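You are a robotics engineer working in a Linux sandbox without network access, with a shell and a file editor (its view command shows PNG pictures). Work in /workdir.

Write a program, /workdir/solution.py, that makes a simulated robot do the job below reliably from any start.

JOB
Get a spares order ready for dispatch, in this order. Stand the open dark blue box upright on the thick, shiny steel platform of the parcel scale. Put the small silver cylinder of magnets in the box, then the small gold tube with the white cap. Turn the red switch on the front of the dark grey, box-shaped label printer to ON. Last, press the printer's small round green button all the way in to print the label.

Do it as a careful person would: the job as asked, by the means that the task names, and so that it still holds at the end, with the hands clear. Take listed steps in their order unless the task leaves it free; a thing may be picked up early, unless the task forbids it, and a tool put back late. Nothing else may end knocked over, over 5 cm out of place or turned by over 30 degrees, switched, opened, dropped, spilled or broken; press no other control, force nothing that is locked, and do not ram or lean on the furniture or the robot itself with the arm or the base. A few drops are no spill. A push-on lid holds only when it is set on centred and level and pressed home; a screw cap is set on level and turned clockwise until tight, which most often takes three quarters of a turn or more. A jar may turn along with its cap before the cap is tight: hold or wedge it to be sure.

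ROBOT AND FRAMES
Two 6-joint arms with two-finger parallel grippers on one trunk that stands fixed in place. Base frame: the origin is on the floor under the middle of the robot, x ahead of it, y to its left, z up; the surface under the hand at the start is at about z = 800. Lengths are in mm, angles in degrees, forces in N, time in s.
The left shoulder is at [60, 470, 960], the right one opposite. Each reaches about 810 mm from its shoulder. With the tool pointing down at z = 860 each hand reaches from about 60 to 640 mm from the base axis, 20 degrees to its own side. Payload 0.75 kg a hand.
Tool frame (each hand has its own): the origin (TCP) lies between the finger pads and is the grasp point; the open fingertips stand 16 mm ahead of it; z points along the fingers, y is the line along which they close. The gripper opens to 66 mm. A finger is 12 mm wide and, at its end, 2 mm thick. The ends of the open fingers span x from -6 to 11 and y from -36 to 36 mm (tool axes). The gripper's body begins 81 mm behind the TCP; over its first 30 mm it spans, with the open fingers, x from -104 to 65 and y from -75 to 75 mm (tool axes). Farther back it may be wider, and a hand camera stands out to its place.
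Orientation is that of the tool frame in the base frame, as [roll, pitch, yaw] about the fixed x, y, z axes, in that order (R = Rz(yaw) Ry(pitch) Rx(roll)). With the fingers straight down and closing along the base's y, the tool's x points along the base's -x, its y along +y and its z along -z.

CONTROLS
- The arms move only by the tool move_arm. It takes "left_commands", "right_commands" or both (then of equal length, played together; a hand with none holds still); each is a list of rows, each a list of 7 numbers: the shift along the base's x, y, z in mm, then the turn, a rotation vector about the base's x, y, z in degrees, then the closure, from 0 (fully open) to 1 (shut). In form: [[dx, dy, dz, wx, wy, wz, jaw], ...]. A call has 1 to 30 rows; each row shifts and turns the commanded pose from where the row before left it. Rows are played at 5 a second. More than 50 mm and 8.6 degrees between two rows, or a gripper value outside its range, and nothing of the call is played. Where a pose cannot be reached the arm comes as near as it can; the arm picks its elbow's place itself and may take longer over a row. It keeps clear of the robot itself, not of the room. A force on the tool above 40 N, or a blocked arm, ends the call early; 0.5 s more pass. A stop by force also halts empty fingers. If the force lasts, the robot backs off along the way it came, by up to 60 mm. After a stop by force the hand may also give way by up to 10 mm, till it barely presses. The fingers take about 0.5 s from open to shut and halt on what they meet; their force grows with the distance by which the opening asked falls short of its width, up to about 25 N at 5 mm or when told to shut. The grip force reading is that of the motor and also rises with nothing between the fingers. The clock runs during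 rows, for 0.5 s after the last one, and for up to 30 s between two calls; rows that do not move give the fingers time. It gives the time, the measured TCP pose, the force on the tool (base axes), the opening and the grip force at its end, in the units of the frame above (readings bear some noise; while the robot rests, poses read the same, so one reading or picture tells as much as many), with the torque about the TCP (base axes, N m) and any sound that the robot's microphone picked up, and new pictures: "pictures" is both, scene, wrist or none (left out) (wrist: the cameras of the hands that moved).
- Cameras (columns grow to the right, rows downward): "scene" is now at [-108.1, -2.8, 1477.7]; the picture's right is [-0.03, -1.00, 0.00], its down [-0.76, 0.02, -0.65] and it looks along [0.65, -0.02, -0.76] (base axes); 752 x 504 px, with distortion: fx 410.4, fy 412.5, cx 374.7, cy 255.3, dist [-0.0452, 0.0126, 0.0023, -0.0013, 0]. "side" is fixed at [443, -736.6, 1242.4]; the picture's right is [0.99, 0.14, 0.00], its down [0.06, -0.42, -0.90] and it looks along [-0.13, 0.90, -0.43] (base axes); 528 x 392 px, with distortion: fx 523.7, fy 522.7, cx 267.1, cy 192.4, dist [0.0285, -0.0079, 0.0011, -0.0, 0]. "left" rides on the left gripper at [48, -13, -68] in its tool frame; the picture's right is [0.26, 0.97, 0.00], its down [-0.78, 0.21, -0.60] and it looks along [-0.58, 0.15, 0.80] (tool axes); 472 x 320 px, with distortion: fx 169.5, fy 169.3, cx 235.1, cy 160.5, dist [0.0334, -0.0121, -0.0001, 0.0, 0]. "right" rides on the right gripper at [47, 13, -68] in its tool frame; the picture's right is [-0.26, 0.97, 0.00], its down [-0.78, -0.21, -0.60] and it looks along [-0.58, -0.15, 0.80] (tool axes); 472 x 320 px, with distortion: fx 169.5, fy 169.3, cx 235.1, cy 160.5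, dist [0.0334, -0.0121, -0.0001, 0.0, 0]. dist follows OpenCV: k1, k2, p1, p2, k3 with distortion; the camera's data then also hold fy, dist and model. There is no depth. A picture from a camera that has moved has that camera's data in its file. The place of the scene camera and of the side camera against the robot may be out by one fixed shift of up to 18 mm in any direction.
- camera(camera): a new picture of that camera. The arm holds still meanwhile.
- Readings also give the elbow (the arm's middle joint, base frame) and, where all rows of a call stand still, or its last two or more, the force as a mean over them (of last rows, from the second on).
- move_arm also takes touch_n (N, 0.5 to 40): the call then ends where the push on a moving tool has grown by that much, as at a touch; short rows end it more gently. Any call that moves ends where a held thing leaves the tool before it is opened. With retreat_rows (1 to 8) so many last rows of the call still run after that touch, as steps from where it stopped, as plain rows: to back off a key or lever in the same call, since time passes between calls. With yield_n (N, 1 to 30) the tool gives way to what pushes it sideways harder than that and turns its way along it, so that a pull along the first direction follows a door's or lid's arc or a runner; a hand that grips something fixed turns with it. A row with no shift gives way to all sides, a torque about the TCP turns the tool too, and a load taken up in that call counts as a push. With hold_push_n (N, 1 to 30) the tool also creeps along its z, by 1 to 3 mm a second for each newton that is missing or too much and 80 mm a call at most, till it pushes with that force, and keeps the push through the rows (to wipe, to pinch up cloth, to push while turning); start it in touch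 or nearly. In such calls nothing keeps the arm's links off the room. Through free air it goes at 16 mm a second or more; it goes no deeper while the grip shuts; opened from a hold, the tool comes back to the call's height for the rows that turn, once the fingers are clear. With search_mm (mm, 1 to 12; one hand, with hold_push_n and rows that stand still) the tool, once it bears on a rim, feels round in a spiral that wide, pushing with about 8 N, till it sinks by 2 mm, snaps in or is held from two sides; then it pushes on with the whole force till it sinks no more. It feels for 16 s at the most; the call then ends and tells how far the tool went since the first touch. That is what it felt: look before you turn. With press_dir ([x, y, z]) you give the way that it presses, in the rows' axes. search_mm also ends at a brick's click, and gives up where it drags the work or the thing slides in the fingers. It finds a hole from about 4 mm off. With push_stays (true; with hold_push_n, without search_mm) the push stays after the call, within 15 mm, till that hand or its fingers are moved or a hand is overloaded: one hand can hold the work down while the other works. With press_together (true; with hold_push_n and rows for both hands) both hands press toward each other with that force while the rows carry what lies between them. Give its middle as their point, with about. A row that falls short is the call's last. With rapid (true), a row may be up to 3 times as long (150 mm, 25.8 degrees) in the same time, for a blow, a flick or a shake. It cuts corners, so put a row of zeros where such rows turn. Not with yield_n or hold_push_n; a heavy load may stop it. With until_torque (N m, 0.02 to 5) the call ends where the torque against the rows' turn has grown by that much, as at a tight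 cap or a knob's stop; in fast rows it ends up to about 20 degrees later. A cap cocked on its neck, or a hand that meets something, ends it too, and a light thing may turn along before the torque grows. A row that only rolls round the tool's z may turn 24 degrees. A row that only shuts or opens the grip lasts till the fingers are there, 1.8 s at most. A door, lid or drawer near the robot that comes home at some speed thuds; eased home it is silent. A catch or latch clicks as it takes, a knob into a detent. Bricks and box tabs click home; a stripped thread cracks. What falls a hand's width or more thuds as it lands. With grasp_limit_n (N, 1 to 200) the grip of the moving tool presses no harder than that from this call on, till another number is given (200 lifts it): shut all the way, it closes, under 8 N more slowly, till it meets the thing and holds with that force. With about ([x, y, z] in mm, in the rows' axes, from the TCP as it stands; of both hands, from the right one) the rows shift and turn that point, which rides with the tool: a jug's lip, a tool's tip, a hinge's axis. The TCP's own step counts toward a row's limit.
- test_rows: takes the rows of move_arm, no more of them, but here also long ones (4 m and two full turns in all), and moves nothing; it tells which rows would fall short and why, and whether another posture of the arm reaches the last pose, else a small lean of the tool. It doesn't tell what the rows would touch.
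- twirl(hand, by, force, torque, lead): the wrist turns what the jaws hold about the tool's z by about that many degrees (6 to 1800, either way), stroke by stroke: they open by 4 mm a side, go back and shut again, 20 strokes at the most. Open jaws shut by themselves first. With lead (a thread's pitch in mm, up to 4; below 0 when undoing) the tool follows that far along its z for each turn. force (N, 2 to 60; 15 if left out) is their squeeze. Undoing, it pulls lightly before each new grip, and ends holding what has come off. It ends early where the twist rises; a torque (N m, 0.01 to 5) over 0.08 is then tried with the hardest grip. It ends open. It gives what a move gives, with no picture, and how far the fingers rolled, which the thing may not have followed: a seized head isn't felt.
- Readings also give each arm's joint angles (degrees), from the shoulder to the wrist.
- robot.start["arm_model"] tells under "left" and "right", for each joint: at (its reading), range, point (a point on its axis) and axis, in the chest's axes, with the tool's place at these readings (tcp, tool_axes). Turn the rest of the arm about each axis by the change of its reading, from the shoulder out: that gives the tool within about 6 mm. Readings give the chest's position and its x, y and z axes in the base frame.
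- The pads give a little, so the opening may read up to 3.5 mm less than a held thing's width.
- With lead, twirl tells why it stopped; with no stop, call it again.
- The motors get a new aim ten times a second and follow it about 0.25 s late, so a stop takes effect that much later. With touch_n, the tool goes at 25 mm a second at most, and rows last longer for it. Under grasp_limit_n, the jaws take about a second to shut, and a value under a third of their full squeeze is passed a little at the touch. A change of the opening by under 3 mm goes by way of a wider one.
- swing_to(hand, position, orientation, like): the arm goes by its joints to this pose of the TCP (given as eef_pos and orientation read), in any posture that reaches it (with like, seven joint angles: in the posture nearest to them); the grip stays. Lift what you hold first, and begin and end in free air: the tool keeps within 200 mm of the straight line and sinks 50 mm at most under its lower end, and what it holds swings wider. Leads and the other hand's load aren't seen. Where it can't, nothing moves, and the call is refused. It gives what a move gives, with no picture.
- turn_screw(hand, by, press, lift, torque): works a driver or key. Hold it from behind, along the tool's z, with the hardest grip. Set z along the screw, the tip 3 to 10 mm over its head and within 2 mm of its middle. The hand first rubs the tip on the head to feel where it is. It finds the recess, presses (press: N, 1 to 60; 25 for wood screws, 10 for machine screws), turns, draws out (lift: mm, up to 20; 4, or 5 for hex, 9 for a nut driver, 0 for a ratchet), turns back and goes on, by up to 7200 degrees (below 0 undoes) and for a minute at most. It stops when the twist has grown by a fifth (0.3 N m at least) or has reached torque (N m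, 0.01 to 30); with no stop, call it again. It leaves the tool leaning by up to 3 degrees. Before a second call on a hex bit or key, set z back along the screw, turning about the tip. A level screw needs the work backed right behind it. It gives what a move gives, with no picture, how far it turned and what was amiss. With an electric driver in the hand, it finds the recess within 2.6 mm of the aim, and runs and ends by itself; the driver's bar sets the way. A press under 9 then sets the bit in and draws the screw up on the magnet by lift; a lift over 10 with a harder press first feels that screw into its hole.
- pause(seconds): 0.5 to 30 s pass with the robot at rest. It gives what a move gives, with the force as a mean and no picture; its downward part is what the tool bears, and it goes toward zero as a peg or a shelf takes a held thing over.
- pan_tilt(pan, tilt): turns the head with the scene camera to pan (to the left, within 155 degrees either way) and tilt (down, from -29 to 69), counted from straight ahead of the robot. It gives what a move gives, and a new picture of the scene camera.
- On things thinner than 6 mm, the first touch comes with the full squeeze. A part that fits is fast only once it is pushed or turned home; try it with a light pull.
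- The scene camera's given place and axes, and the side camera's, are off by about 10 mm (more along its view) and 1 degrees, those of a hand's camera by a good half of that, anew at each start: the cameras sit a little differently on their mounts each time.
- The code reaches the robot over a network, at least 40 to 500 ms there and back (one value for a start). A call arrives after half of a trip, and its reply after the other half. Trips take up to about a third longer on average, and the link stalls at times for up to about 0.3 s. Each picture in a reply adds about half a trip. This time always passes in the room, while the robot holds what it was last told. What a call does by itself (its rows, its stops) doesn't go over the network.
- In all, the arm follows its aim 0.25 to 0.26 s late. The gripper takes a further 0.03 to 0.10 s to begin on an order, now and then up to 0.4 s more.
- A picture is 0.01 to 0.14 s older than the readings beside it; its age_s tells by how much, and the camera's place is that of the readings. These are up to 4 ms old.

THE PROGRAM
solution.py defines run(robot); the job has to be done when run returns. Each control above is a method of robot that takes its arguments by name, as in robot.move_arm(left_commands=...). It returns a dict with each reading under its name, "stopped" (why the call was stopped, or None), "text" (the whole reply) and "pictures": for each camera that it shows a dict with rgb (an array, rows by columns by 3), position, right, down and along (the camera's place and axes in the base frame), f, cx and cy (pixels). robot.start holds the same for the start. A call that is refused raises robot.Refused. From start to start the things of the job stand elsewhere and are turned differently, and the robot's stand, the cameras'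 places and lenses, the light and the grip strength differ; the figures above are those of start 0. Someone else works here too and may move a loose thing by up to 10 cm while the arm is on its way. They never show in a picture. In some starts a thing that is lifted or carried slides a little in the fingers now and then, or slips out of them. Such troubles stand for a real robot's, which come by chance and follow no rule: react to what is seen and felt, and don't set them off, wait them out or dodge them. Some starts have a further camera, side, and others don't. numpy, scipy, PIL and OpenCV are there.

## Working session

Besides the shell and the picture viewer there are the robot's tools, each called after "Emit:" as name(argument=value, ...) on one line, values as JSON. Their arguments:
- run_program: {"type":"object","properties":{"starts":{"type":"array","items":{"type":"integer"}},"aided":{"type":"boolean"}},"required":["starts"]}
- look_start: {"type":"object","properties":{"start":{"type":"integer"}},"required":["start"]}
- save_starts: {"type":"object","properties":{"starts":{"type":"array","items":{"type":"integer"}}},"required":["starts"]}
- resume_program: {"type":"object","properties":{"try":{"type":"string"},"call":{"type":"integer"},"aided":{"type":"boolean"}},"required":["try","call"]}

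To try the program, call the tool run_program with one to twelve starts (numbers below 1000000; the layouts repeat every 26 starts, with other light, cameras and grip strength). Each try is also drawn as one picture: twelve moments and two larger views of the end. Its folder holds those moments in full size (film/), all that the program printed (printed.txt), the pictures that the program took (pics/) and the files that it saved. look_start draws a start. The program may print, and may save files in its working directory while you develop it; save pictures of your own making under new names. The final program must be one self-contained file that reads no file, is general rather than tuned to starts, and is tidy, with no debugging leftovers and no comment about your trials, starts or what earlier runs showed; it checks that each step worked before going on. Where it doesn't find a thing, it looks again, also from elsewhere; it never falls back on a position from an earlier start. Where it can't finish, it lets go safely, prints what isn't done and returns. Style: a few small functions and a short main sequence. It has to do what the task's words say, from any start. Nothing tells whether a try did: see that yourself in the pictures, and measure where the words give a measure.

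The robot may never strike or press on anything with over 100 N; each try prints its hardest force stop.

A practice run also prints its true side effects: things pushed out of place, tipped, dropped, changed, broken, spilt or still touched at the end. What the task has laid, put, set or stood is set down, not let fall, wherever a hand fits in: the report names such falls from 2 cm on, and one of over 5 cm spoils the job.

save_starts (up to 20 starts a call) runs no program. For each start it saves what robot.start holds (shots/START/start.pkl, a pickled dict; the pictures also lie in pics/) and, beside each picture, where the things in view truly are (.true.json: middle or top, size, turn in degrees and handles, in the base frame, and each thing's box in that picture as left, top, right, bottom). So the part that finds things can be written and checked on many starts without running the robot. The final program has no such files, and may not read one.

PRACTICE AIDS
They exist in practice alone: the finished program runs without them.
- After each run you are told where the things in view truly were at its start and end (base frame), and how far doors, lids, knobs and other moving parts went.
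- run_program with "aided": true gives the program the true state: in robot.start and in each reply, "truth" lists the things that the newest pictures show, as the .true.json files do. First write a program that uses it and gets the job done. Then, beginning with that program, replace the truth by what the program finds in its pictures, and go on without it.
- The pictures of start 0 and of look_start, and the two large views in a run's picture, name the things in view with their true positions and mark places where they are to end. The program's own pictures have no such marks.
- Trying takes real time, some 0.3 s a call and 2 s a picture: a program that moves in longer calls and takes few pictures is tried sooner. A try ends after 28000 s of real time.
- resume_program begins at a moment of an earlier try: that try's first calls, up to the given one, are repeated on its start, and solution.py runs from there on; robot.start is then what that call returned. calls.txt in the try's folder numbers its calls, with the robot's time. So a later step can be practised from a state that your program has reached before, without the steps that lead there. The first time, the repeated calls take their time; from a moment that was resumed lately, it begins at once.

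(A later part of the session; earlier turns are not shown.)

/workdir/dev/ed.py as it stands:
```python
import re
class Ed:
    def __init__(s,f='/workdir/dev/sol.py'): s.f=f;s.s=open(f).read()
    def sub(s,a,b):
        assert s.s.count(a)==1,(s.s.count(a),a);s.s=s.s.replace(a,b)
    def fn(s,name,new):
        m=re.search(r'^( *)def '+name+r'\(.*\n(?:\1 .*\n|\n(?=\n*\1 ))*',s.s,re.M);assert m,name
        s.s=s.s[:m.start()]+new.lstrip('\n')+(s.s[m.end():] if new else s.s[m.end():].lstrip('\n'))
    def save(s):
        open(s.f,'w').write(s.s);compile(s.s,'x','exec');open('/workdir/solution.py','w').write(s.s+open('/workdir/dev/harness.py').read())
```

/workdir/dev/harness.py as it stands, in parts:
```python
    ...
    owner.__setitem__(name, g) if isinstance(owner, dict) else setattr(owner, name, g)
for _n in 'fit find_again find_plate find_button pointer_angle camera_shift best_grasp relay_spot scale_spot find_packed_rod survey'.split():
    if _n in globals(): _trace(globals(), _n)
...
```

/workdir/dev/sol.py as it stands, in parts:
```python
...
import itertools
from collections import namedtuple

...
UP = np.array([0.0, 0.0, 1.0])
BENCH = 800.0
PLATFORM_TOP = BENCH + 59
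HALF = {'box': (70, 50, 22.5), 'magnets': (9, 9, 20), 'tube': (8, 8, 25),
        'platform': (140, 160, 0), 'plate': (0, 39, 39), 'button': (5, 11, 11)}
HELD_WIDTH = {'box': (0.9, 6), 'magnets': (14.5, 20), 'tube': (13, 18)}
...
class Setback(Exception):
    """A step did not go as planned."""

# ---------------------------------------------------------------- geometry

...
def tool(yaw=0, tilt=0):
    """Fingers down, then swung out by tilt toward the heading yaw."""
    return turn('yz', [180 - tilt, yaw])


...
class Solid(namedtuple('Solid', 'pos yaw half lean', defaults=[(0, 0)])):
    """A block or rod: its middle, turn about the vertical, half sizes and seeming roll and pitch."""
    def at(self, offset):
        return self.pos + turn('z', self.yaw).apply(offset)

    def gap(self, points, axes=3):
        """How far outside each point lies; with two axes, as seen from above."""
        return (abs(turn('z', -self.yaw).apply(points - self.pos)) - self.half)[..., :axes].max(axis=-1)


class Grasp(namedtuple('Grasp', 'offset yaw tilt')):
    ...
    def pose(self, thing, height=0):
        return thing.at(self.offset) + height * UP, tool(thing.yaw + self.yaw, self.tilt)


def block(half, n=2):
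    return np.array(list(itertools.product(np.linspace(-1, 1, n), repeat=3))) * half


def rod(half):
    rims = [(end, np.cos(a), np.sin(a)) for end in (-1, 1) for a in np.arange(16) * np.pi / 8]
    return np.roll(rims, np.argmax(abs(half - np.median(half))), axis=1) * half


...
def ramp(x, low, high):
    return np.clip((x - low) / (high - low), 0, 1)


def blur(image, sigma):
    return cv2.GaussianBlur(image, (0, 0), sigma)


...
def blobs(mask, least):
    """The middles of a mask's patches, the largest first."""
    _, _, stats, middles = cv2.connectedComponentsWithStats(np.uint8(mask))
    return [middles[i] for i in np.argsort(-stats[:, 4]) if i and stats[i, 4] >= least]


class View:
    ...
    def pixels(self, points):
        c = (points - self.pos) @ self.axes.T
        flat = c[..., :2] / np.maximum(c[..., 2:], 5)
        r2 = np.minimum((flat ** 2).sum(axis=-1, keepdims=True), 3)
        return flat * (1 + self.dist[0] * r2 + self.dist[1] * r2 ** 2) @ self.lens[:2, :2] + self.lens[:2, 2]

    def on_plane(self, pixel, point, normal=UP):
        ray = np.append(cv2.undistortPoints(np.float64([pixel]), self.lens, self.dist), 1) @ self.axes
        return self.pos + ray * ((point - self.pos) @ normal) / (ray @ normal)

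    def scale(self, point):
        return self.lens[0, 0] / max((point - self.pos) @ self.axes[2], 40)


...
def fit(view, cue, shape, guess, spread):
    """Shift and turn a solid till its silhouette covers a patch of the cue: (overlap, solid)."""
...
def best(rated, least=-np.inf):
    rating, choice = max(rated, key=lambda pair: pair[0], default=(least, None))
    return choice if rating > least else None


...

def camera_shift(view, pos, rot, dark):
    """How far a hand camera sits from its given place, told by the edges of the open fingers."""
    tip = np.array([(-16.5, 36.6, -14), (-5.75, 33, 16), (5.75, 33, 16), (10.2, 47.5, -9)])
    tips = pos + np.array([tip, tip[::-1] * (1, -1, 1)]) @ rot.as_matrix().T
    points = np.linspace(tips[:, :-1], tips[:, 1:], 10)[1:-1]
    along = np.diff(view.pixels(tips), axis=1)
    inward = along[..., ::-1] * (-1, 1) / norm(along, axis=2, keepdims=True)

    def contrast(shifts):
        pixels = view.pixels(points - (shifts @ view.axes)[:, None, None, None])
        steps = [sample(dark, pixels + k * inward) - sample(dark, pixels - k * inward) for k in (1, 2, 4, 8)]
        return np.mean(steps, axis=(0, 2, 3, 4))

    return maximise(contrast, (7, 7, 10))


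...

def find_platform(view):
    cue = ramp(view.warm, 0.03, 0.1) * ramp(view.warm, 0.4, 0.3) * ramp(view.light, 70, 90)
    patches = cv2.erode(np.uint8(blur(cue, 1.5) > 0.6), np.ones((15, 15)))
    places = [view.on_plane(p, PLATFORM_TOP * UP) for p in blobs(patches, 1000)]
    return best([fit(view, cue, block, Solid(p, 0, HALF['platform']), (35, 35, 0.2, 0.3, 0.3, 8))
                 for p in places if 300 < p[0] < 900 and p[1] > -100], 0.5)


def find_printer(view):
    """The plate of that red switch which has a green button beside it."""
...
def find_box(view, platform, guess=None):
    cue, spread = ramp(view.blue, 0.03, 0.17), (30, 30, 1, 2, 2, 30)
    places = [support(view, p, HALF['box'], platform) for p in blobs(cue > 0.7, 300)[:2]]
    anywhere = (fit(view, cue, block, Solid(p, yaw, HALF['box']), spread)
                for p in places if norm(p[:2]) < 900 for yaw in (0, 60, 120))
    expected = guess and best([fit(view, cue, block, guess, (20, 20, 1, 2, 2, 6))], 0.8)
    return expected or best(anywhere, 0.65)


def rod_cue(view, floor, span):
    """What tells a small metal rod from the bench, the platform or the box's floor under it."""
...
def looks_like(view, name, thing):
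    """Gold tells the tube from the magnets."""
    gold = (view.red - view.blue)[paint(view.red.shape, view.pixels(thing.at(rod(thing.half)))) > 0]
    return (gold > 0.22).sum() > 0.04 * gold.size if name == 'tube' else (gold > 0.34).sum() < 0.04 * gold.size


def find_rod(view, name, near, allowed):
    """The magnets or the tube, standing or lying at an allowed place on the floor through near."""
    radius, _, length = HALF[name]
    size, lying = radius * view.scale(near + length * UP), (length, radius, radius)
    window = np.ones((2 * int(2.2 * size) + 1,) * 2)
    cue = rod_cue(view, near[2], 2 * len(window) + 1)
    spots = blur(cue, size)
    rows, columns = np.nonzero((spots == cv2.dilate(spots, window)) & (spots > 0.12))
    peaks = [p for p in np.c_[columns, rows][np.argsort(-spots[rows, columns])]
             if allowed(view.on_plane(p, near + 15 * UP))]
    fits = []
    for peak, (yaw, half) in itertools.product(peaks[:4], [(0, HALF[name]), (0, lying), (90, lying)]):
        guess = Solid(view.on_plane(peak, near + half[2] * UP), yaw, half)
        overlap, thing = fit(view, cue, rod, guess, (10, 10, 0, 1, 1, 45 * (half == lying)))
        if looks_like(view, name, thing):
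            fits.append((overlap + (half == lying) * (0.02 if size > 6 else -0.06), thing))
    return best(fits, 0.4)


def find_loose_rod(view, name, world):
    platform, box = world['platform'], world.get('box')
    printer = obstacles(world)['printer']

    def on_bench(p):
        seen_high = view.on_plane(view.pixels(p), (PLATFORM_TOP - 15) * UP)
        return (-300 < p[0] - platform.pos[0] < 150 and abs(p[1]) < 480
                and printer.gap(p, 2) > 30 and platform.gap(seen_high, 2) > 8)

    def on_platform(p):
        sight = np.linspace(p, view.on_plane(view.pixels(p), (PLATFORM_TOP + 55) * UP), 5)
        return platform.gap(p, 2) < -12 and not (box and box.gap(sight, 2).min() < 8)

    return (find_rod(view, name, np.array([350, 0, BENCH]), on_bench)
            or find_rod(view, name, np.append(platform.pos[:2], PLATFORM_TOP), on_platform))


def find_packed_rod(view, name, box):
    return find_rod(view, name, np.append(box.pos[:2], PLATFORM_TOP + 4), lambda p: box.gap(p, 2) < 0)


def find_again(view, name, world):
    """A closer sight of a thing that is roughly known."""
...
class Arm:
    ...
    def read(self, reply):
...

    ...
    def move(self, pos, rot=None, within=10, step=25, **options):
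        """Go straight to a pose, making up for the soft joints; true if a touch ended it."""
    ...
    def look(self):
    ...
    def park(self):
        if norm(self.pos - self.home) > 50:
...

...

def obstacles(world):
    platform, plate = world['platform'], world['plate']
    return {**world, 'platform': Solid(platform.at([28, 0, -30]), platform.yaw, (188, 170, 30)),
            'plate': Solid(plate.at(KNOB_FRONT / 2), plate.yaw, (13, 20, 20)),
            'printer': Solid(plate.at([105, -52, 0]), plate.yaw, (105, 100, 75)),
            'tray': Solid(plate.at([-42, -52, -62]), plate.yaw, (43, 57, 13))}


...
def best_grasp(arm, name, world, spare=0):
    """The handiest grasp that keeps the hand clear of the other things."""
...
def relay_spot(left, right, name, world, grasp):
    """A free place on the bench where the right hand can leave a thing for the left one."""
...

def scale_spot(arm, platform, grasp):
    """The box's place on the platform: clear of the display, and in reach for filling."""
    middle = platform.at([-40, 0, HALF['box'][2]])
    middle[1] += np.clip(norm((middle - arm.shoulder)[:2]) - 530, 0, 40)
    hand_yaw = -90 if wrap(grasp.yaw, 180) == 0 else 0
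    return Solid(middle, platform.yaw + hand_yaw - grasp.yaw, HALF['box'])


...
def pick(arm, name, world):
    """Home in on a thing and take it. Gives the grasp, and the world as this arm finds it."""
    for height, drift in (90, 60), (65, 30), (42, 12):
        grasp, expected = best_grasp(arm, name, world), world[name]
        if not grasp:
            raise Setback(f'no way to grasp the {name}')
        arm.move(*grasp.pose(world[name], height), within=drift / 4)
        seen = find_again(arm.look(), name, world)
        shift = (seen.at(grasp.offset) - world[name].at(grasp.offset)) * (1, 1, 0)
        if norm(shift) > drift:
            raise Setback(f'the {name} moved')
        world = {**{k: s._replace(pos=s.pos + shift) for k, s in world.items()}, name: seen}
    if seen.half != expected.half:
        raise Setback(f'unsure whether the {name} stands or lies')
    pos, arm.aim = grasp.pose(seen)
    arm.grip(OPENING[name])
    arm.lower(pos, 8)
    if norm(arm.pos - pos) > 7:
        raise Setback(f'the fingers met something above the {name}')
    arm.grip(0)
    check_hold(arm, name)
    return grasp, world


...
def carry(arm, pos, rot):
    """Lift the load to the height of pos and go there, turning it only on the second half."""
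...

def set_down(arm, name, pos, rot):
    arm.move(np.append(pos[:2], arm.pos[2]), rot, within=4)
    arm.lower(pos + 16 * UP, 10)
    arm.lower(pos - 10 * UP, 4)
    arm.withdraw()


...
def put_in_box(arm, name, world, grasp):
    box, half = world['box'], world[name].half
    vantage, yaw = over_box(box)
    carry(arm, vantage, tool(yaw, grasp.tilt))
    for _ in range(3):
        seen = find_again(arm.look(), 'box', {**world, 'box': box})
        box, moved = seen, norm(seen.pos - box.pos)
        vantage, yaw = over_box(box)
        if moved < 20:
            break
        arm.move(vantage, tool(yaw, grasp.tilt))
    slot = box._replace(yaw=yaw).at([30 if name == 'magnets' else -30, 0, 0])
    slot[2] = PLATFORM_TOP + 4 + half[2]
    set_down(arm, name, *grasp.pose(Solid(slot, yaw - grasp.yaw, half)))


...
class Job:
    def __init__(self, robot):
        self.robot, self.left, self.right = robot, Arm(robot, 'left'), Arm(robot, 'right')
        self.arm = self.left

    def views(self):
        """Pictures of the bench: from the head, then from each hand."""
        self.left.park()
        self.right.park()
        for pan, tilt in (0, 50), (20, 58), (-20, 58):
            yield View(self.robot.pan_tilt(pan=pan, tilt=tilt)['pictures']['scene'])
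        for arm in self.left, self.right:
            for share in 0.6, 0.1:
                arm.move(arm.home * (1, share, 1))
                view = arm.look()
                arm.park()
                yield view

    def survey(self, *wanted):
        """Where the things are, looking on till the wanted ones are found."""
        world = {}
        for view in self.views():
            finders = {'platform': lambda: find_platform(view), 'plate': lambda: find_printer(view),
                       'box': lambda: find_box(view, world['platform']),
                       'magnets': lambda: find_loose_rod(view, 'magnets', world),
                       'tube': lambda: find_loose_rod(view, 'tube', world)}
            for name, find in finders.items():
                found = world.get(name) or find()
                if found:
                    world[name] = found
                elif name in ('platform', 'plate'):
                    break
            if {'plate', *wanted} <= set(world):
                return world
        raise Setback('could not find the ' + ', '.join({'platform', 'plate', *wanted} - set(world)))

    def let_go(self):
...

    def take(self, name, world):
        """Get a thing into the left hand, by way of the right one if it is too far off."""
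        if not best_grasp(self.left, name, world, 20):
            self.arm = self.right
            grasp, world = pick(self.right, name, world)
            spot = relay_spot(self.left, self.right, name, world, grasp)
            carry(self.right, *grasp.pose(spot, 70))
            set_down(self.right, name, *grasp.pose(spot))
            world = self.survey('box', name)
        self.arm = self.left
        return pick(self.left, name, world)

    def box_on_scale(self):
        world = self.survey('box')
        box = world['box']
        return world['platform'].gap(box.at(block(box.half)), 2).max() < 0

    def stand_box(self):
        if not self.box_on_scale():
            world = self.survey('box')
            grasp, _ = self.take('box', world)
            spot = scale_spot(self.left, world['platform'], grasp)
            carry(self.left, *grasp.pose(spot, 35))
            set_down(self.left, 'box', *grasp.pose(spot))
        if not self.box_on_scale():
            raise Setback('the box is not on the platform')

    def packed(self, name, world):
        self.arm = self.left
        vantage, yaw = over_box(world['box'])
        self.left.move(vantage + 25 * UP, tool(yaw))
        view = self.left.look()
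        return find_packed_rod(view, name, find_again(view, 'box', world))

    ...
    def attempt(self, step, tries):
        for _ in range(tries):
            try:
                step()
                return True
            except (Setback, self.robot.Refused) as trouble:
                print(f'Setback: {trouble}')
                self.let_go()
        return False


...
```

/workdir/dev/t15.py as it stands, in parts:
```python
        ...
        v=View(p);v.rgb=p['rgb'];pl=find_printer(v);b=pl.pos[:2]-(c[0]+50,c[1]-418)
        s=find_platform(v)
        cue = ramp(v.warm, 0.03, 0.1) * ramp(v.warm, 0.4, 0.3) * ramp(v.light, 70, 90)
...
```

View /workdir/dev/m.png

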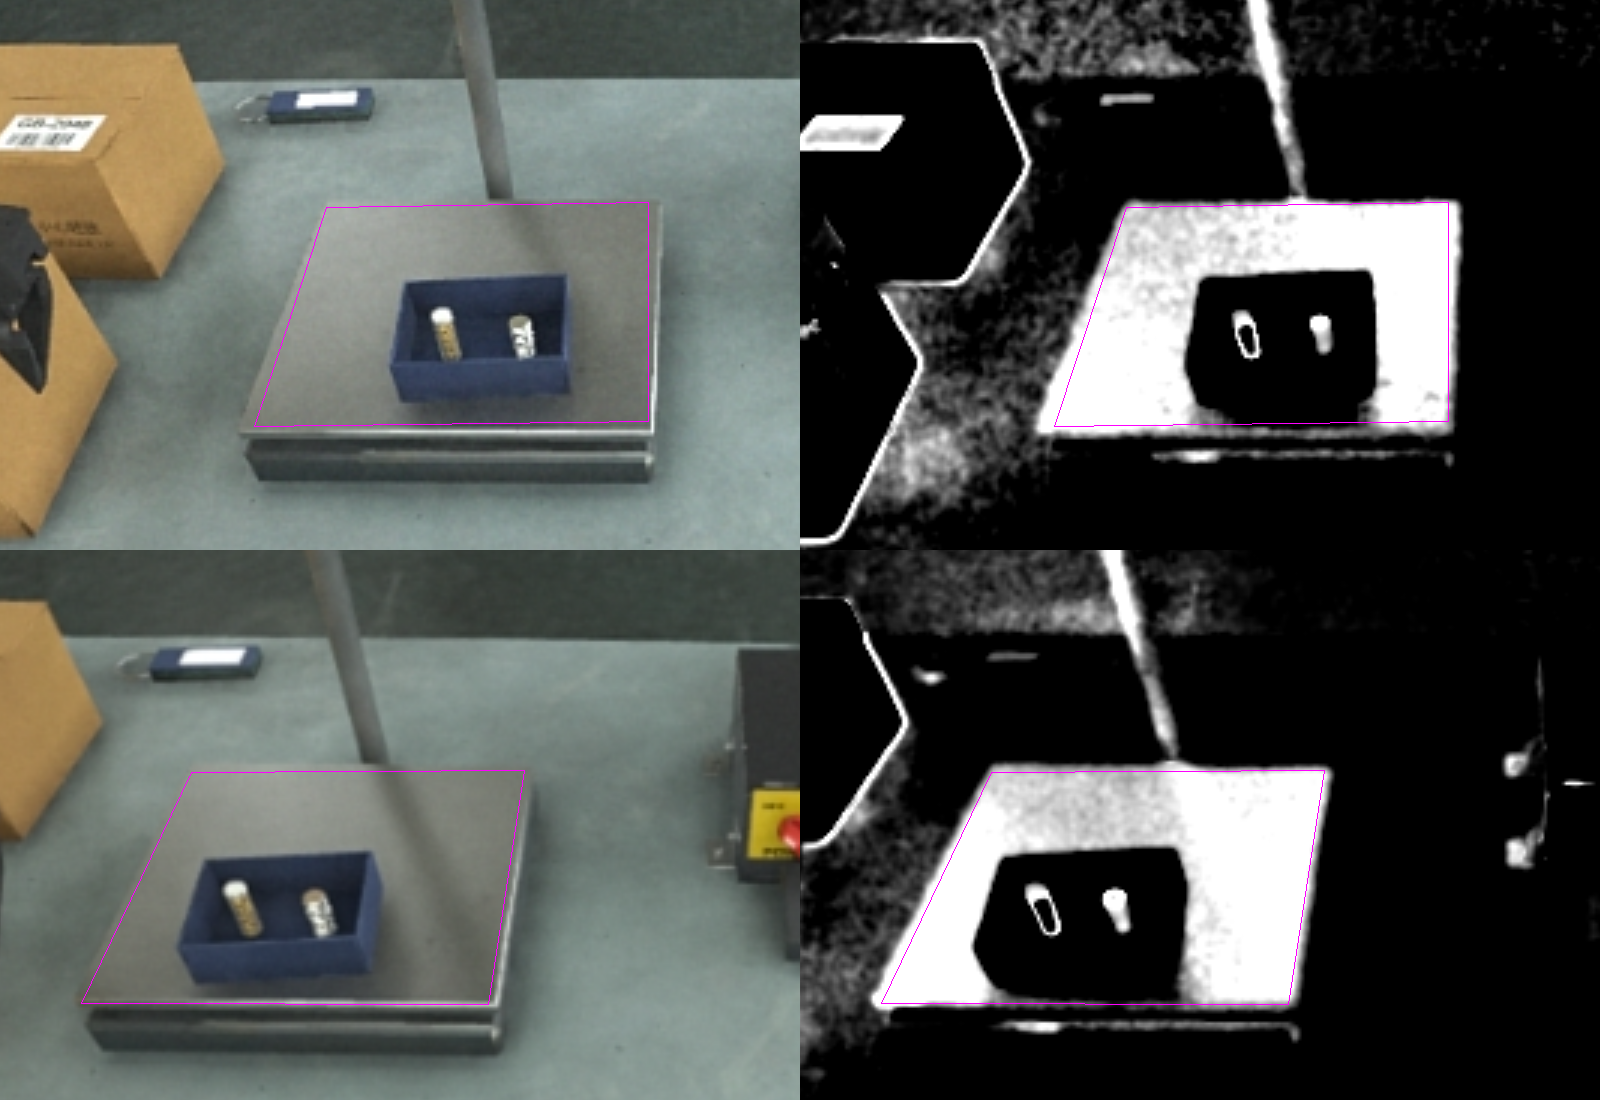

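```bash
cd /workdir/dev; cat > e1.py <<'E'
from ed import *
e=Ed()
e.fn('find_platform','''
def find_platform(view):
    steel = ramp(view.warm, 0.03, 0.1) * ramp(view.warm, 0.4, 0.3) * ramp(view.light, 70, 90)
    cue = np.maximum(steel, blueness(view) / 2)
    patches = cv2.erode(np.uint8(blur(steel, 1.5) > 0.6), np.ones((15, 15)))
    places = [view.on_plane(p, PLATFORM_TOP * UP) for p in blobs(patches, 500)]
    return best([fit(view, cue, block, Solid(p, 0, HALF['platform']), (35, 35, 0.2, 0.3, 0.3, 8))
                 for p in places if 300 < p[0] < 900 and p[1] > -100], 0.5)
''')
e.sub('''def camera_shift(''','''def blueness(view):
    return ramp(view.blue, 0.03, 0.17)


def camera_shift(''')
e.sub("cue, spread = ramp(view.blue, 0.03, 0.17), (30","cue, spread = blueness(view), (30")
e.fn('find_rod','''
def rod_fits(view, name, near, allowed):
    """For each rod at an allowed place on the floor through near: its rated fits, standing and lying."""
    radius, _, length = HALF[name]
    size, lying = radius * view.scale(near + length * UP), (length, radius, radius)
    window = np.ones((2 * int(2.2 * size) + 1,) * 2)
    cue = rod_cue(view, near[2], 2 * len(window) + 1)
    spots = blur(cue, size)
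    rows, columns = np.nonzero((spots == cv2.dilate(spots, window)) & (spots > 0.12))
    peaks = [p for p in np.c_[columns, rows][np.argsort(-spots[rows, columns])]
             if allowed(view.on_plane(p, near + 15 * UP))]

    def rated(peak, yaw, half):
        guess = Solid(view.on_plane(peak, near + half[2] * UP), yaw, half)
        overlap, thing = fit(view, cue, rod, guess, (10, 10, 0, 1, 1, 45 * (half == lying)))
        return overlap + (half == lying) * (0.02 if size > 6 else -0.06), thing

    return [[rated(peak, 0, HALF[name]), rated(peak, 0, lying), rated(peak, 90, lying)] for peak in peaks[:4]]


def find_rod(view, name, near, allowed):
    fits = sum(rod_fits(view, name, near, allowed), [])
    return best([(rating, thing) for rating, thing in fits if looks_like(view, name, thing)], 0.4)
''')
e.fn('find_loose_rod','''
def find_on_bench(view, name, world):
    platform, printer = world['platform'], obstacles(world)['printer']

    def allowed(p):
        seen_high = view.on_plane(view.pixels(p), (PLATFORM_TOP - 15) * UP)
        return (-300 < p[0] - platform.pos[0] < 150 and abs(p[1]) < 480
                and printer.gap(p, 2) > 30 and platform.gap(seen_high, 2) > 8)

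    return find_rod(view, name, np.array([350, 0, BENCH]), allowed)


def find_on_platform(view, name, world):
    def allowed(p):
        sight = np.linspace(p, view.on_plane(view.pixels(p), (PLATFORM_TOP + 45) * UP), 5)
        return world['platform'].gap(p, 2) < 0 < world['box'].gap(sight, 2).min()

    return find_rod(view, name, np.append(world['box'].pos[:2], PLATFORM_TOP), allowed)
''')
e.fn('find_packed_rod','''
def seen_in_box(view, name, box):
    """From above the tube may show no gold; then it counts as the second rod."""
    fits = rod_fits(view, name, np.append(box.pos[:2], BOX_FLOOR), lambda p: box.gap(p, 2) < 0)
    rods = list(filter(None, (best(rated, 0.4) for rated in fits)))
    apart = any(norm(a.pos - b.pos) > 25 for a, b in itertools.combinations(rods, 2))
    return apart or any(looks_like(view, name, thing) for thing in rods)
''')
e.sub("PLATFORM_TOP = BENCH + 59\n","PLATFORM_TOP = BENCH + 59\nBOX_FLOOR = PLATFORM_TOP + 4\n")
e.sub("slot[2] = PLATFORM_TOP + 4 + half[2]","slot[2] = BOX_FLOOR + half[2]")
e.sub('''# ---------------------------------------------------------------- geometry''','''class NoGrasp(Setback):
    """This arm has no way to take the thing."""


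# ---------------------------------------------------------------- geometry''')
e.sub("raise Setback(f'no way to grasp the {name}')","raise NoGrasp(f'no way to grasp the {name}')")
e.sub("world = {**{k: s._replace(pos=s.pos + shift) for k, s in world.items()}, name: seen}","world = {**shifted(world, shift), name: seen}")
e.sub('''def obstacles(world):''','''def shifted(world, shift):
    return {name: solid._replace(pos=solid.pos + shift * (1, 1, 0)) for name, solid in world.items()}


def obstacles(world):''')
e.sub("shift = (seen.at(grasp.offset) - world[name].at(grasp.offset)) * (1, 1, 0)\n        if norm(shift) > drift","shift = seen.at(grasp.offset) - expected.at(grasp.offset)\n        if norm(shift[:2]) > drift")
e.sub("arm.move(*grasp.pose(world[name], height), within","arm.move(*grasp.pose(expected, height), within")
e.sub("platform.at([-40, 0, HALF","platform.at([-25, 0, HALF")
e.sub("        self.arm = self.left\n\n    def views","        self.arm, self.glances = self.left, deque([(0, 50), (20, 58), (-20, 58)])\n\n    def views")
e.sub("from collections import namedtuple","from collections import deque, namedtuple")
e.sub("for pan, tilt in (0, 50), (20, 58), (-20, 58):","for pan, tilt in self.glances:")
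e.sub("""find_loose_rod(view, 'magnets', world)""","""find_on_bench(view, 'magnets', world)""")
e.sub("""find_loose_rod(view, 'tube', world)""","""find_on_bench(view, 'tube', world)""")
e.fn('take','''
    def take(self, name, world):
        """Get a thing into the left hand, by way of the right one if it is too far off."""
        self.arm = self.left
        if best_grasp(self.left, name, world, 35) or not best_grasp(self.right, name, world, 20):
            with contextlib.suppress(NoGrasp):
                return pick(self.left, name, world)
        self.left.park()
        self.arm = self.right
        grasp, world = pick(self.right, name, world)
        spot = relay_spot(self.left, self.right, name, world, grasp)
        carry(self.right, *grasp.pose(spot, 70))
        set_down(self.right, *grasp.pose(spot))
        world = self.survey('box', name)
        self.arm = self.left
        return pick(self.left, name, world)
''')
e.sub("def set_down(arm, name, pos, rot)","def set_down(arm, pos, rot)")
e.sub("set_down(arm, name, *grasp","set_down(arm, *grasp")
e.fn('box_on_scale','')
e.sub('''def scale_spot(''','''def box_on_scale(world):
    return world['platform'].gap(world['box'].at(block(HALF['box'])), 2).max() < 0


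def scale_spot(''')
e.fn('stand_box','''
    def stand_box(self):
        world = self.survey('box')
        if box_on_scale(world):
            return
        grasp, world = self.take('box', world)
        spot = scale_spot(self.left, world['platform'], grasp)
        carry(self.left, *grasp.pose(spot, 35))
        set_down(self.left, *grasp.pose(spot))
        if not box_on_scale(self.survey('box')):
            raise Setback('the box is not on the platform')
''')
e.sub("return find_packed_rod(view","return seen_in_box(view")
e.fn('pack','''
    def search(self, name, world):
        """Look for a rod all over the bench, and then on the platform."""
        with contextlib.suppress(Setback):
            return self.survey('box', name)
        for side in -100, 100:
            self.left.move(world['platform'].at([-150, side, 130]), tool(-side / 8))
            view = self.left.look()
            box = find_again(view, 'box', world)
            nearby = {**shifted(world, box.pos - world['box'].pos), 'box': box}
            nearby[name] = find_on_platform(view, name, nearby)
            if nearby[name]:
                return nearby
        raise Setback(f'could not find the {name}')

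    def pack(self, name):
        world = self.survey('box')
        if name not in world:
            if self.packed(name, world):
                return
            world = self.search(name, world)
        grasp, world = self.take(name, world)
        put_in_box(self.left, name, world, grasp)
        if not self.packed(name, world):
            raise Setback(f'did not see the {name} in the box')
''')
e.sub("                self.let_go()\n","                self.let_go()\n                self.glances.rotate()\n")
e.save()
h=open('harness.py').read().replace('find_packed_rod survey','seen_in_box find_on_platform');open('harness.py','w').write(h);e.save()
E
python e1.py
```

```text
(no output)
```

Emit:
run_program(starts=[22,0,1,3,6,7])

```text
start 22: the program ran to its end; ended at 371 s after 303 calls; force stops 0; side effects: none; picture: runs/013_start22/film.png
truly, at the start (base frame, mm): box base middle [451.0, -71.0, 822.0], turned 155.0 degrees; parcel scale platform top [550.0, 200.0, 859.0], turned -90.0 degrees; magnet stack middle [489.0, -173.0, 820.0], turned -118.0 degrees; eyelet refill tube middle [320.0, 51.0, 825.0], turned -8.0 degrees; label printer power switch middle [587.0, -218.0, 875.0], turned to 0.0 degrees (shut 0.0, open 90.0); label printer print button middle [590.0, -340.0, 860.0], slid to -0.0 (shut 0.0, open 5.0); parcel scale pan middle [550.0, 200.0, 854.0], slid to 1.2 (shut -2.0, open 10.0); parcel scale middle [578.0, 200.0, 1000.0], turned -90.0 degrees; label printer lid middle [705.0, -270.0, 918.0], turned to -0.0 degrees (shut 0.0, open 100.0); parcel scale tare button middle [705.0, 100.0, 1159.0], slid to -0.0 (shut 0.0, open 5.0); parcel scale power switch middle [702.0, 290.0, 1149.0], turned to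 0.0 degrees (shut 0.0, open 90.0)
truly, at the end (base frame, mm): box base middle [508.0, 187.0, 883.0], turned -90.0 degrees; parcel scale platform top [550.0, 200.0, 859.0], turned -90.0 degrees; magnet stack middle [513.0, 156.0, 883.0], turned -149.0 degrees; eyelet refill tube middle [509.0, 217.0, 888.0], turned -80.0 degrees; label printer power switch middle [587.0, -218.0, 875.0], turned to 90.0 degrees (shut 0.0, open 90.0); label printer print button middle [590.0, -340.0, 860.0], slid to -0.0 (shut 0.0, open 5.0); sample carton middle [430.0, 670.0, 875.0], turned -88.0 degrees; parcel scale pan middle [550.0, 200.0, 854.0], slid to 1.4 (shut -2.0, open 10.0); dispatch bench labels drawer middle [441.0, 350.0, 681.0], slid to 0.0 (shut 0.0, open 328.0); parcel scale middle [578.0, 200.0, 1000.0], turned -90.0 degrees; parcel scale power switch middle [702.0, 290.0, 1149.0], turned to 0.0 degrees (shut 0.0, open 90.0)
truly, parts that move: label printer power switch turns from 0 (shut) to 90 (open) degrees: 0 at the start, 0 to 90 on the way, 90 at the end; label printer print button slides from 0 (shut) to 5 (open) mm: -0 at the start, -0 to 5 on the way, -0 at the end; parcel scale pan slides from -2 (shut) to 10 (open) mm: 1.2 at the start, 1.2 to 3 on the way, 1.4 at the end; label printer lid turns from 0 (shut) to 100 (open) degrees: -0 at the start, -0 to -0 on the way, -0 at the end; parcel scale tare button slides from 0 (shut) to 5 (open) mm: -0 at the start, -0 to -0 on the way, -0 at the end; parcel scale power switch turns from 0 (shut) to 90 (open) degrees: 0 at the start, 0 to 0 on the way, 0 at the end; dispatch bench labels drawer slides from 0 (shut) to 328 (open) mm: 0 at the start, 0 to 0 on the way, 0 at the end; code scanner power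 switch turns from 0 (shut) to 90 (open) degrees: 0 at the start, 0 to 0 on the way, 0 at the end
Setback: the box moved
The order is packed and its label printed.

start 0: the program ran to its end; ended at 279 s after 211 calls; force stops 0; side effects: none; picture: runs/013_start0/film.png
truly, at the start (base frame, mm): box base middle [410.0, -60.0, 822.0], turned 131.0 degrees; parcel scale platform top [550.0, 250.0, 859.0], turned -90.0 degrees; magnet stack middle [332.0, -179.0, 820.0], turned 172.0 degrees; eyelet refill tube middle [362.0, 86.0, 825.0], turned -142.0 degrees; label printer power switch middle [587.0, -168.0, 875.0], turned to 0.0 degrees (shut 0.0, open 90.0); label printer print button middle [590.0, -290.0, 860.0], slid to -0.0 (shut 0.0, open 5.0); parcel scale pan middle [550.0, 250.0, 854.0], slid to 1.2 (shut -2.0, open 10.0); parcel scale middle [578.0, 250.0, 1000.0], turned -90.0 degrees; parcel scale tare button middle [705.0, 150.0, 1159.0], slid to -0.0 (shut 0.0, open 5.0)
truly, at the end (base frame, mm): box base middle [521.0, 255.0, 883.0], turned 88.0 degrees; parcel scale platform top [550.0, 250.0, 859.0], turned -90.0 degrees; magnet stack middle [520.0, 362.0, 869.0], turned -178.0 degrees; eyelet refill tube middle [362.0, 86.0, 825.0], turned -142.0 degrees; label printer power switch middle [587.0, -168.0, 875.0], turned to 0.0 degrees (shut 0.0, open 90.0); label printer print button middle [590.0, -290.0, 860.0], slid to -0.0 (shut 0.0, open 5.0); parcel scale middle [577.0, 250.0, 1000.0], turned -90.0 degrees; parcel scale pan middle [550.0, 250.0, 854.0], slid to 1.4 (shut -2.0, open 10.0); parcel scale power switch middle [701.0, 340.0, 1149.0], turned to -0.0 degrees (shut 0.0, open 90.0); sample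 carton middle [430.0, 720.0, 875.0], turned -88.0 degrees; dispatch bench labels drawer middle [441.0, 400.0, 681.0], slid to 0.0 (shut 0.0, open 328.0); sample carton middle [750.0, 720.0, 875.0], turned -92.0 degrees; parcel scale tare button middle [705.0, 150.0, 1159.0], slid to -0.0 (shut 0.0, open 5.0)
truly, parts that move: label printer power switch turns from 0 (shut) to 90 (open) degrees: 0 at the start, 0 to 0 on the way, 0 at the end; label printer print button slides from 0 (shut) to 5 (open) mm: -0 at the start, -0 to -0 on the way, -0 at the end; parcel scale pan slides from -2 (shut) to 10 (open) mm: 1.2 at the start, 1.2 to 3.5 on the way, 1.4 at the end; parcel scale tare button slides from 0 (shut) to 5 (open) mm: -0 at the start, -0 to -0 on the way, -0 at the end; dispatch bench labels drawer slides from 0 (shut) to 328 (open) mm: 0 at the start, 0 to 0 on the way, 0 at the end; parcel scale power switch turns from 0 (shut) to 90 (open) degrees: 0 at the start, 0 to 0 on the way, -0 at the end; label printer lid turns from 0 (shut) to 100 (open) degrees: -0 at the start, -0 to -0 on the way, -0 at the end
Setback: stopped in row 10 (left hand): the held thing left the tool; the commanded pose is now the measured one
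Setback: lost sight of the box
Setback: no way to grasp the magnets
Setback: no way to grasp the magnets
Setback: lost sight of the magnets
Not done: put the magnets in the box; put the tube in the box; switch the printer on; print the label

start 1: the program ran to its end; ended at 270 s after 218 calls; force stops 0; side effects: none; picture: runs/013_start1/film.png
truly, at the start (base frame, mm): box base middle [530.0, 31.0, 822.0], turned 27.0 degrees; parcel scale platform top [550.0, 300.0, 859.0], turned -90.0 degrees; magnet stack middle [372.0, 13.0, 820.0], turned 20.0 degrees; eyelet refill tube middle [348.0, 127.0, 825.0], turned 120.0 degrees; label printer power switch middle [587.0, -118.0, 875.0], turned to 0.0 degrees (shut 0.0, open 90.0); label printer print button middle [590.0, -240.0, 860.0], slid to -0.0 (shut 0.0, open 5.0); parcel scale pan middle [550.0, 300.0, 854.0], slid to 1.2 (shut -2.0, open 10.0); parcel scale middle [578.0, 300.0, 1000.0], turned -90.0 degrees; label printer lid middle [705.0, -170.0, 918.0], turned to -0.0 degrees (shut 0.0, open 100.0); parcel scale tare button middle [705.0, 200.0, 1159.0], slid to -0.0 (shut 0.0, open 5.0)
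truly, at the end (base frame, mm): box base middle [513.0, 298.0, 883.0], turned 95.0 degrees; parcel scale platform top [550.0, 300.0, 859.0], turned -90.0 degrees; magnet stack middle [514.0, 267.0, 883.0], turned -24.0 degrees; eyelet refill tube middle [511.0, 327.0, 888.0], turned 31.0 degrees; label printer power switch middle [587.0, -118.0, 875.0], turned to 90.0 degrees (shut 0.0, open 90.0); label printer print button middle [590.0, -240.0, 860.0], slid to -0.0 (shut 0.0, open 5.0); parcel scale pan middle [550.0, 300.0, 854.0], slid to 1.4 (shut -2.0, open 10.0); parcel scale middle [578.0, 300.0, 1000.0], turned -90.0 degrees; dispatch bench labels drawer middle [441.0, 450.0, 681.0], slid to 0.0 (shut 0.0, open 328.0); sample carton middle [430.0, 770.0, 875.0], turned -88.0 degrees; parcel scale power switch middle [702.0, 390.0, 1149.0], turned to 0.0 degrees (shut 0.0, open 90.0)
truly, parts that move: label printer power switch turns from 0 (shut) to 90 (open) degrees: 0 at the start, 0 to 90 on the way, 90 at the end; label printer print button slides from 0 (shut) to 5 (open) mm: -0 at the start, -0 to 5 on the way, -0 at the end; parcel scale pan slides from -2 (shut) to 10 (open) mm: 1.2 at the start, 1.2 to 3.1 on the way, 1.4 at the end; label printer lid turns from 0 (shut) to 100 (open) degrees: -0 at the start, -0 to -0 on the way, -0 at the end; parcel scale tare button slides from 0 (shut) to 5 (open) mm: -0 at the start, -0 to -0 on the way, -0 at the end; dispatch bench labels drawer slides from 0 (shut) to 328 (open) mm: 0 at the start, 0 to 0 on the way, 0 at the end; parcel scale power switch turns from 0 (shut) to 90 (open) degrees: 0 at the start, 0 to 0 on the way, 0 at the end; code scanner power switch turns from 0 (shut) to 90 (open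) degrees: 0 at the start, 0 to 0 on the way, 0 at the end
The order is packed and its label printed.

start 3: the program ran to its end; ended at 296 s after 244 calls; force stops 0; side effects: none; picture: runs/013_start3/film.png
truly, at the start (base frame, mm): box base middle [374.0, -34.0, 822.0], turned -16.0 degrees; parcel scale platform top [550.0, 250.0, 859.0], turned -90.0 degrees; magnet stack middle [347.0, -174.0, 820.0], turned 95.0 degrees; eyelet refill tube middle [290.0, 129.0, 825.0], turned -141.0 degrees; label printer power switch middle [587.0, -168.0, 875.0], turned to 0.0 degrees (shut 0.0, open 90.0); label printer print button middle [590.0, -290.0, 860.0], slid to -0.0 (shut 0.0, open 5.0); parcel scale pan middle [550.0, 250.0, 854.0], slid to 1.2 (shut -2.0, open 10.0); parcel scale middle [578.0, 250.0, 1000.0], turned -90.0 degrees; parcel scale tare button middle [705.0, 150.0, 1159.0], slid to -0.0 (shut 0.0, open 5.0)
truly, at the end (base frame, mm): box base middle [517.0, 242.0, 883.0], turned -85.0 degrees; parcel scale platform top [550.0, 250.0, 859.0], turned -90.0 degrees; magnet stack middle [514.0, 206.0, 883.0], turned 90.0 degrees; eyelet refill tube middle [514.0, 266.0, 888.0], turned 170.0 degrees; label printer power switch middle [587.0, -168.0, 875.0], turned to 90.0 degrees (shut 0.0, open 90.0); label printer print button middle [590.0, -290.0, 860.0], slid to -0.0 (shut 0.0, open 5.0); sample carton middle [430.0, 720.0, 875.0], turned -88.0 degrees; parcel scale pan middle [550.0, 250.0, 854.0], slid to 1.4 (shut -2.0, open 10.0); parcel scale middle [578.0, 250.0, 1000.0], turned -90.0 degrees; dispatch bench labels drawer middle [441.0, 400.0, 681.0], slid to 0.0 (shut 0.0, open 328.0); parcel scale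 power switch middle [702.0, 340.0, 1149.0], turned to 0.0 degrees (shut 0.0, open 90.0)
truly, parts that move: label printer power switch turns from 0 (shut) to 90 (open) degrees: 0 at the start, 0 to 90 on the way, 90 at the end; label printer print button slides from 0 (shut) to 5 (open) mm: -0 at the start, -0 to 5 on the way, -0 at the end; parcel scale pan slides from -2 (shut) to 10 (open) mm: 1.2 at the start, 1.2 to 3.2 on the way, 1.4 at the end; parcel scale tare button slides from 0 (shut) to 5 (open) mm: -0 at the start, -0 to -0 on the way, -0 at the end; dispatch bench labels drawer slides from 0 (shut) to 328 (open) mm: 0 at the start, 0 to 0 on the way, 0 at the end; parcel scale power switch turns from 0 (shut) to 90 (open) degrees: 0 at the start, 0 to 0 on the way, 0 at the end; label printer lid turns from 0 (shut) to 100 (open) degrees: -0 at the start, -0 to -0 on the way, -0 at the end; code scanner power switch turns from 0 (shut) to 90 (open) degrees: 0 at the start, 0 to 0 on the way, 0 at the end
The order is packed and its label printed.

start 6: the program ran to its end; ended at 277 s after 234 calls; force stops 0; side effects: none; picture: runs/013_start6/film.png
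truly, at the start (base frame, mm): box base middle [375.0, -63.0, 822.0], turned -1.0 degrees; parcel scale platform top [500.0, 250.0, 859.0], turned -90.0 degrees; magnet stack middle [238.0, -201.0, 820.0], turned -171.0 degrees; eyelet refill tube middle [315.0, 41.0, 825.0], turned -172.0 degrees; label printer power switch middle [537.0, -168.0, 875.0], turned to 0.0 degrees (shut 0.0, open 90.0); label printer print button middle [540.0, -290.0, 860.0], slid to -0.0 (shut 0.0, open 5.0); parcel scale pan middle [500.0, 250.0, 854.0], slid to 1.2 (shut -2.0, open 10.0); parcel scale middle [528.0, 250.0, 1000.0], turned -90.0 degrees; parcel scale tare button middle [655.0, 150.0, 1159.0], slid to -0.0 (shut 0.0, open 5.0); label printer lid middle [655.0, -220.0, 918.0], turned to -0.0 degrees (shut 0.0, open 100.0)
truly, at the end (base frame, mm): box base middle [464.0, 238.0, 883.0], turned -82.0 degrees; parcel scale platform top [500.0, 250.0, 859.0], turned -90.0 degrees; magnet stack middle [470.0, 209.0, 883.0], turned -169.0 degrees; eyelet refill tube middle [467.0, 266.0, 888.0], turned -140.0 degrees; label printer power switch middle [537.0, -168.0, 875.0], turned to 90.0 degrees (shut 0.0, open 90.0); label printer print button middle [540.0, -290.0, 860.0], slid to -0.0 (shut 0.0, open 5.0); parcel scale pan middle [500.0, 250.0, 854.0], slid to 1.4 (shut -2.0, open 10.0); parcel scale middle [528.0, 250.0, 1000.0], turned -90.0 degrees; sample carton middle [380.0, 720.0, 875.0], turned -88.0 degrees; parcel scale power switch middle [652.0, 340.0, 1149.0], turned to 0.0 degrees (shut 0.0, open 90.0); dispatch bench labels drawer middle [391.0, 400.0, 681.0], slid to 0.0 (shut 0.0, open 328.0); label printer lid middle [655.0, -220.0, 918.0],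 turned to -0.0 degrees (shut 0.0, open 100.0)
truly, parts that move: label printer power switch turns from 0 (shut) to 90 (open) degrees: 0 at the start, 0 to 90 on the way, 90 at the end; label printer print button slides from 0 (shut) to 5 (open) mm: -0 at the start, -0 to 5 on the way, -0 at the end; parcel scale pan slides from -2 (shut) to 10 (open) mm: 1.2 at the start, 1.2 to 3.3 on the way, 1.4 at the end; parcel scale tare button slides from 0 (shut) to 5 (open) mm: -0 at the start, -0 to -0 on the way, -0 at the end; label printer lid turns from 0 (shut) to 100 (open) degrees: -0 at the start, -0 to -0 on the way, -0 at the end; parcel scale power switch turns from 0 (shut) to 90 (open) degrees: 0 at the start, 0 to 0 on the way, 0 at the end; dispatch bench labels drawer slides from 0 (shut) to 328 (open) mm: 0 at the start, 0 to 0 on the way, 0 at the end; code scanner power switch turns from 0 (shut) to 90 (open) degrees: 0 at the start, 0 to 0 on the way, 0 at the end
The order is packed and its label printed.

start 7: the program ran to its end; ended at 409 s after 297 calls; force stops 1, the hardest at 40 N; side effects: none; picture: runs/013_start7/film.png
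truly, at the start (base frame, mm): box base middle [438.0, -131.0, 822.0], turned -84.0 degrees; parcel scale platform top [550.0, 200.0, 859.0], turned -90.0 degrees; magnet stack middle [300.0, -286.0, 820.0], turned 173.0 degrees; eyelet refill tube middle [320.0, 218.0, 825.0], turned 0.0 degrees; label printer power switch middle [587.0, -218.0, 875.0], turned to 0.0 degrees (shut 0.0, open 90.0); label printer print button middle [590.0, -340.0, 860.0], slid to -0.0 (shut 0.0, open 5.0); parcel scale pan middle [550.0, 200.0, 854.0], slid to 1.2 (shut -2.0, open 10.0); label printer lid middle [705.0, -270.0, 918.0], turned to -0.0 degrees (shut 0.0, open 100.0); parcel scale middle [578.0, 200.0, 1000.0], turned -90.0 degrees; parcel scale tare button middle [705.0, 100.0, 1159.0], slid to -0.0 (shut 0.0, open 5.0)
truly, at the end (base frame, mm): box base middle [508.0, 202.0, 883.0], turned 88.0 degrees; parcel scale platform top [550.0, 200.0, 859.0], turned -90.0 degrees; magnet stack middle [512.0, 169.0, 883.0], turned 115.0 degrees; eyelet refill tube middle [509.0, 230.0, 888.0], turned -74.0 degrees; label printer power switch middle [587.0, -218.0, 875.0], turned to 90.0 degrees (shut 0.0, open 90.0); label printer print button middle [590.0, -340.0, 860.0], slid to -0.0 (shut 0.0, open 5.0); sample carton middle [430.0, 670.0, 875.0], turned -88.0 degrees; parcel scale pan middle [550.0, 200.0, 854.0], slid to 1.4 (shut -2.0, open 10.0); parcel scale middle [578.0, 200.0, 1000.0], turned -90.0 degrees; dispatch bench labels drawer middle [441.0, 350.0, 681.0], slid to 0.0 (shut 0.0, open 328.0); parcel scale power switch middle [702.0, 290.0, 1149.0], turned to 0.0 degrees (shut 0.0, open 90.0)
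truly, parts that move: label printer power switch turns from 0 (shut) to 90 (open) degrees: 0 at the start, 0 to 90 on the way, 90 at the end; label printer print button slides from 0 (shut) to 5 (open) mm: -0 at the start, -0 to 5 on the way, -0 at the end; parcel scale pan slides from -2 (shut) to 10 (open) mm: 1.2 at the start, 1.2 to 3.5 on the way, 1.4 at the end; label printer lid turns from 0 (shut) to 100 (open) degrees: -0 at the start, -0 to -0 on the way, -0 at the end; parcel scale tare button slides from 0 (shut) to 5 (open) mm: -0 at the start, -0 to -0 on the way, -0 at the end; dispatch bench labels drawer slides from 0 (shut) to 328 (open) mm: 0 at the start, 0 to 0 on the way, 0 at the end; parcel scale power switch turns from 0 (shut) to 90 (open) degrees: 0 at the start, 0 to 0 on the way, 0 at the end; code scanner power switch turns from 0 (shut) to 90 (open) degrees: 0 at the start, 0 to 0 on the way, 0 at the end
Setback: stopped in row 1 (right hand): the force on the tool passed its limit at 40 N (the readings are from after the stop); the commanded pose is now the measured one
The order is packed and its label printed.
```

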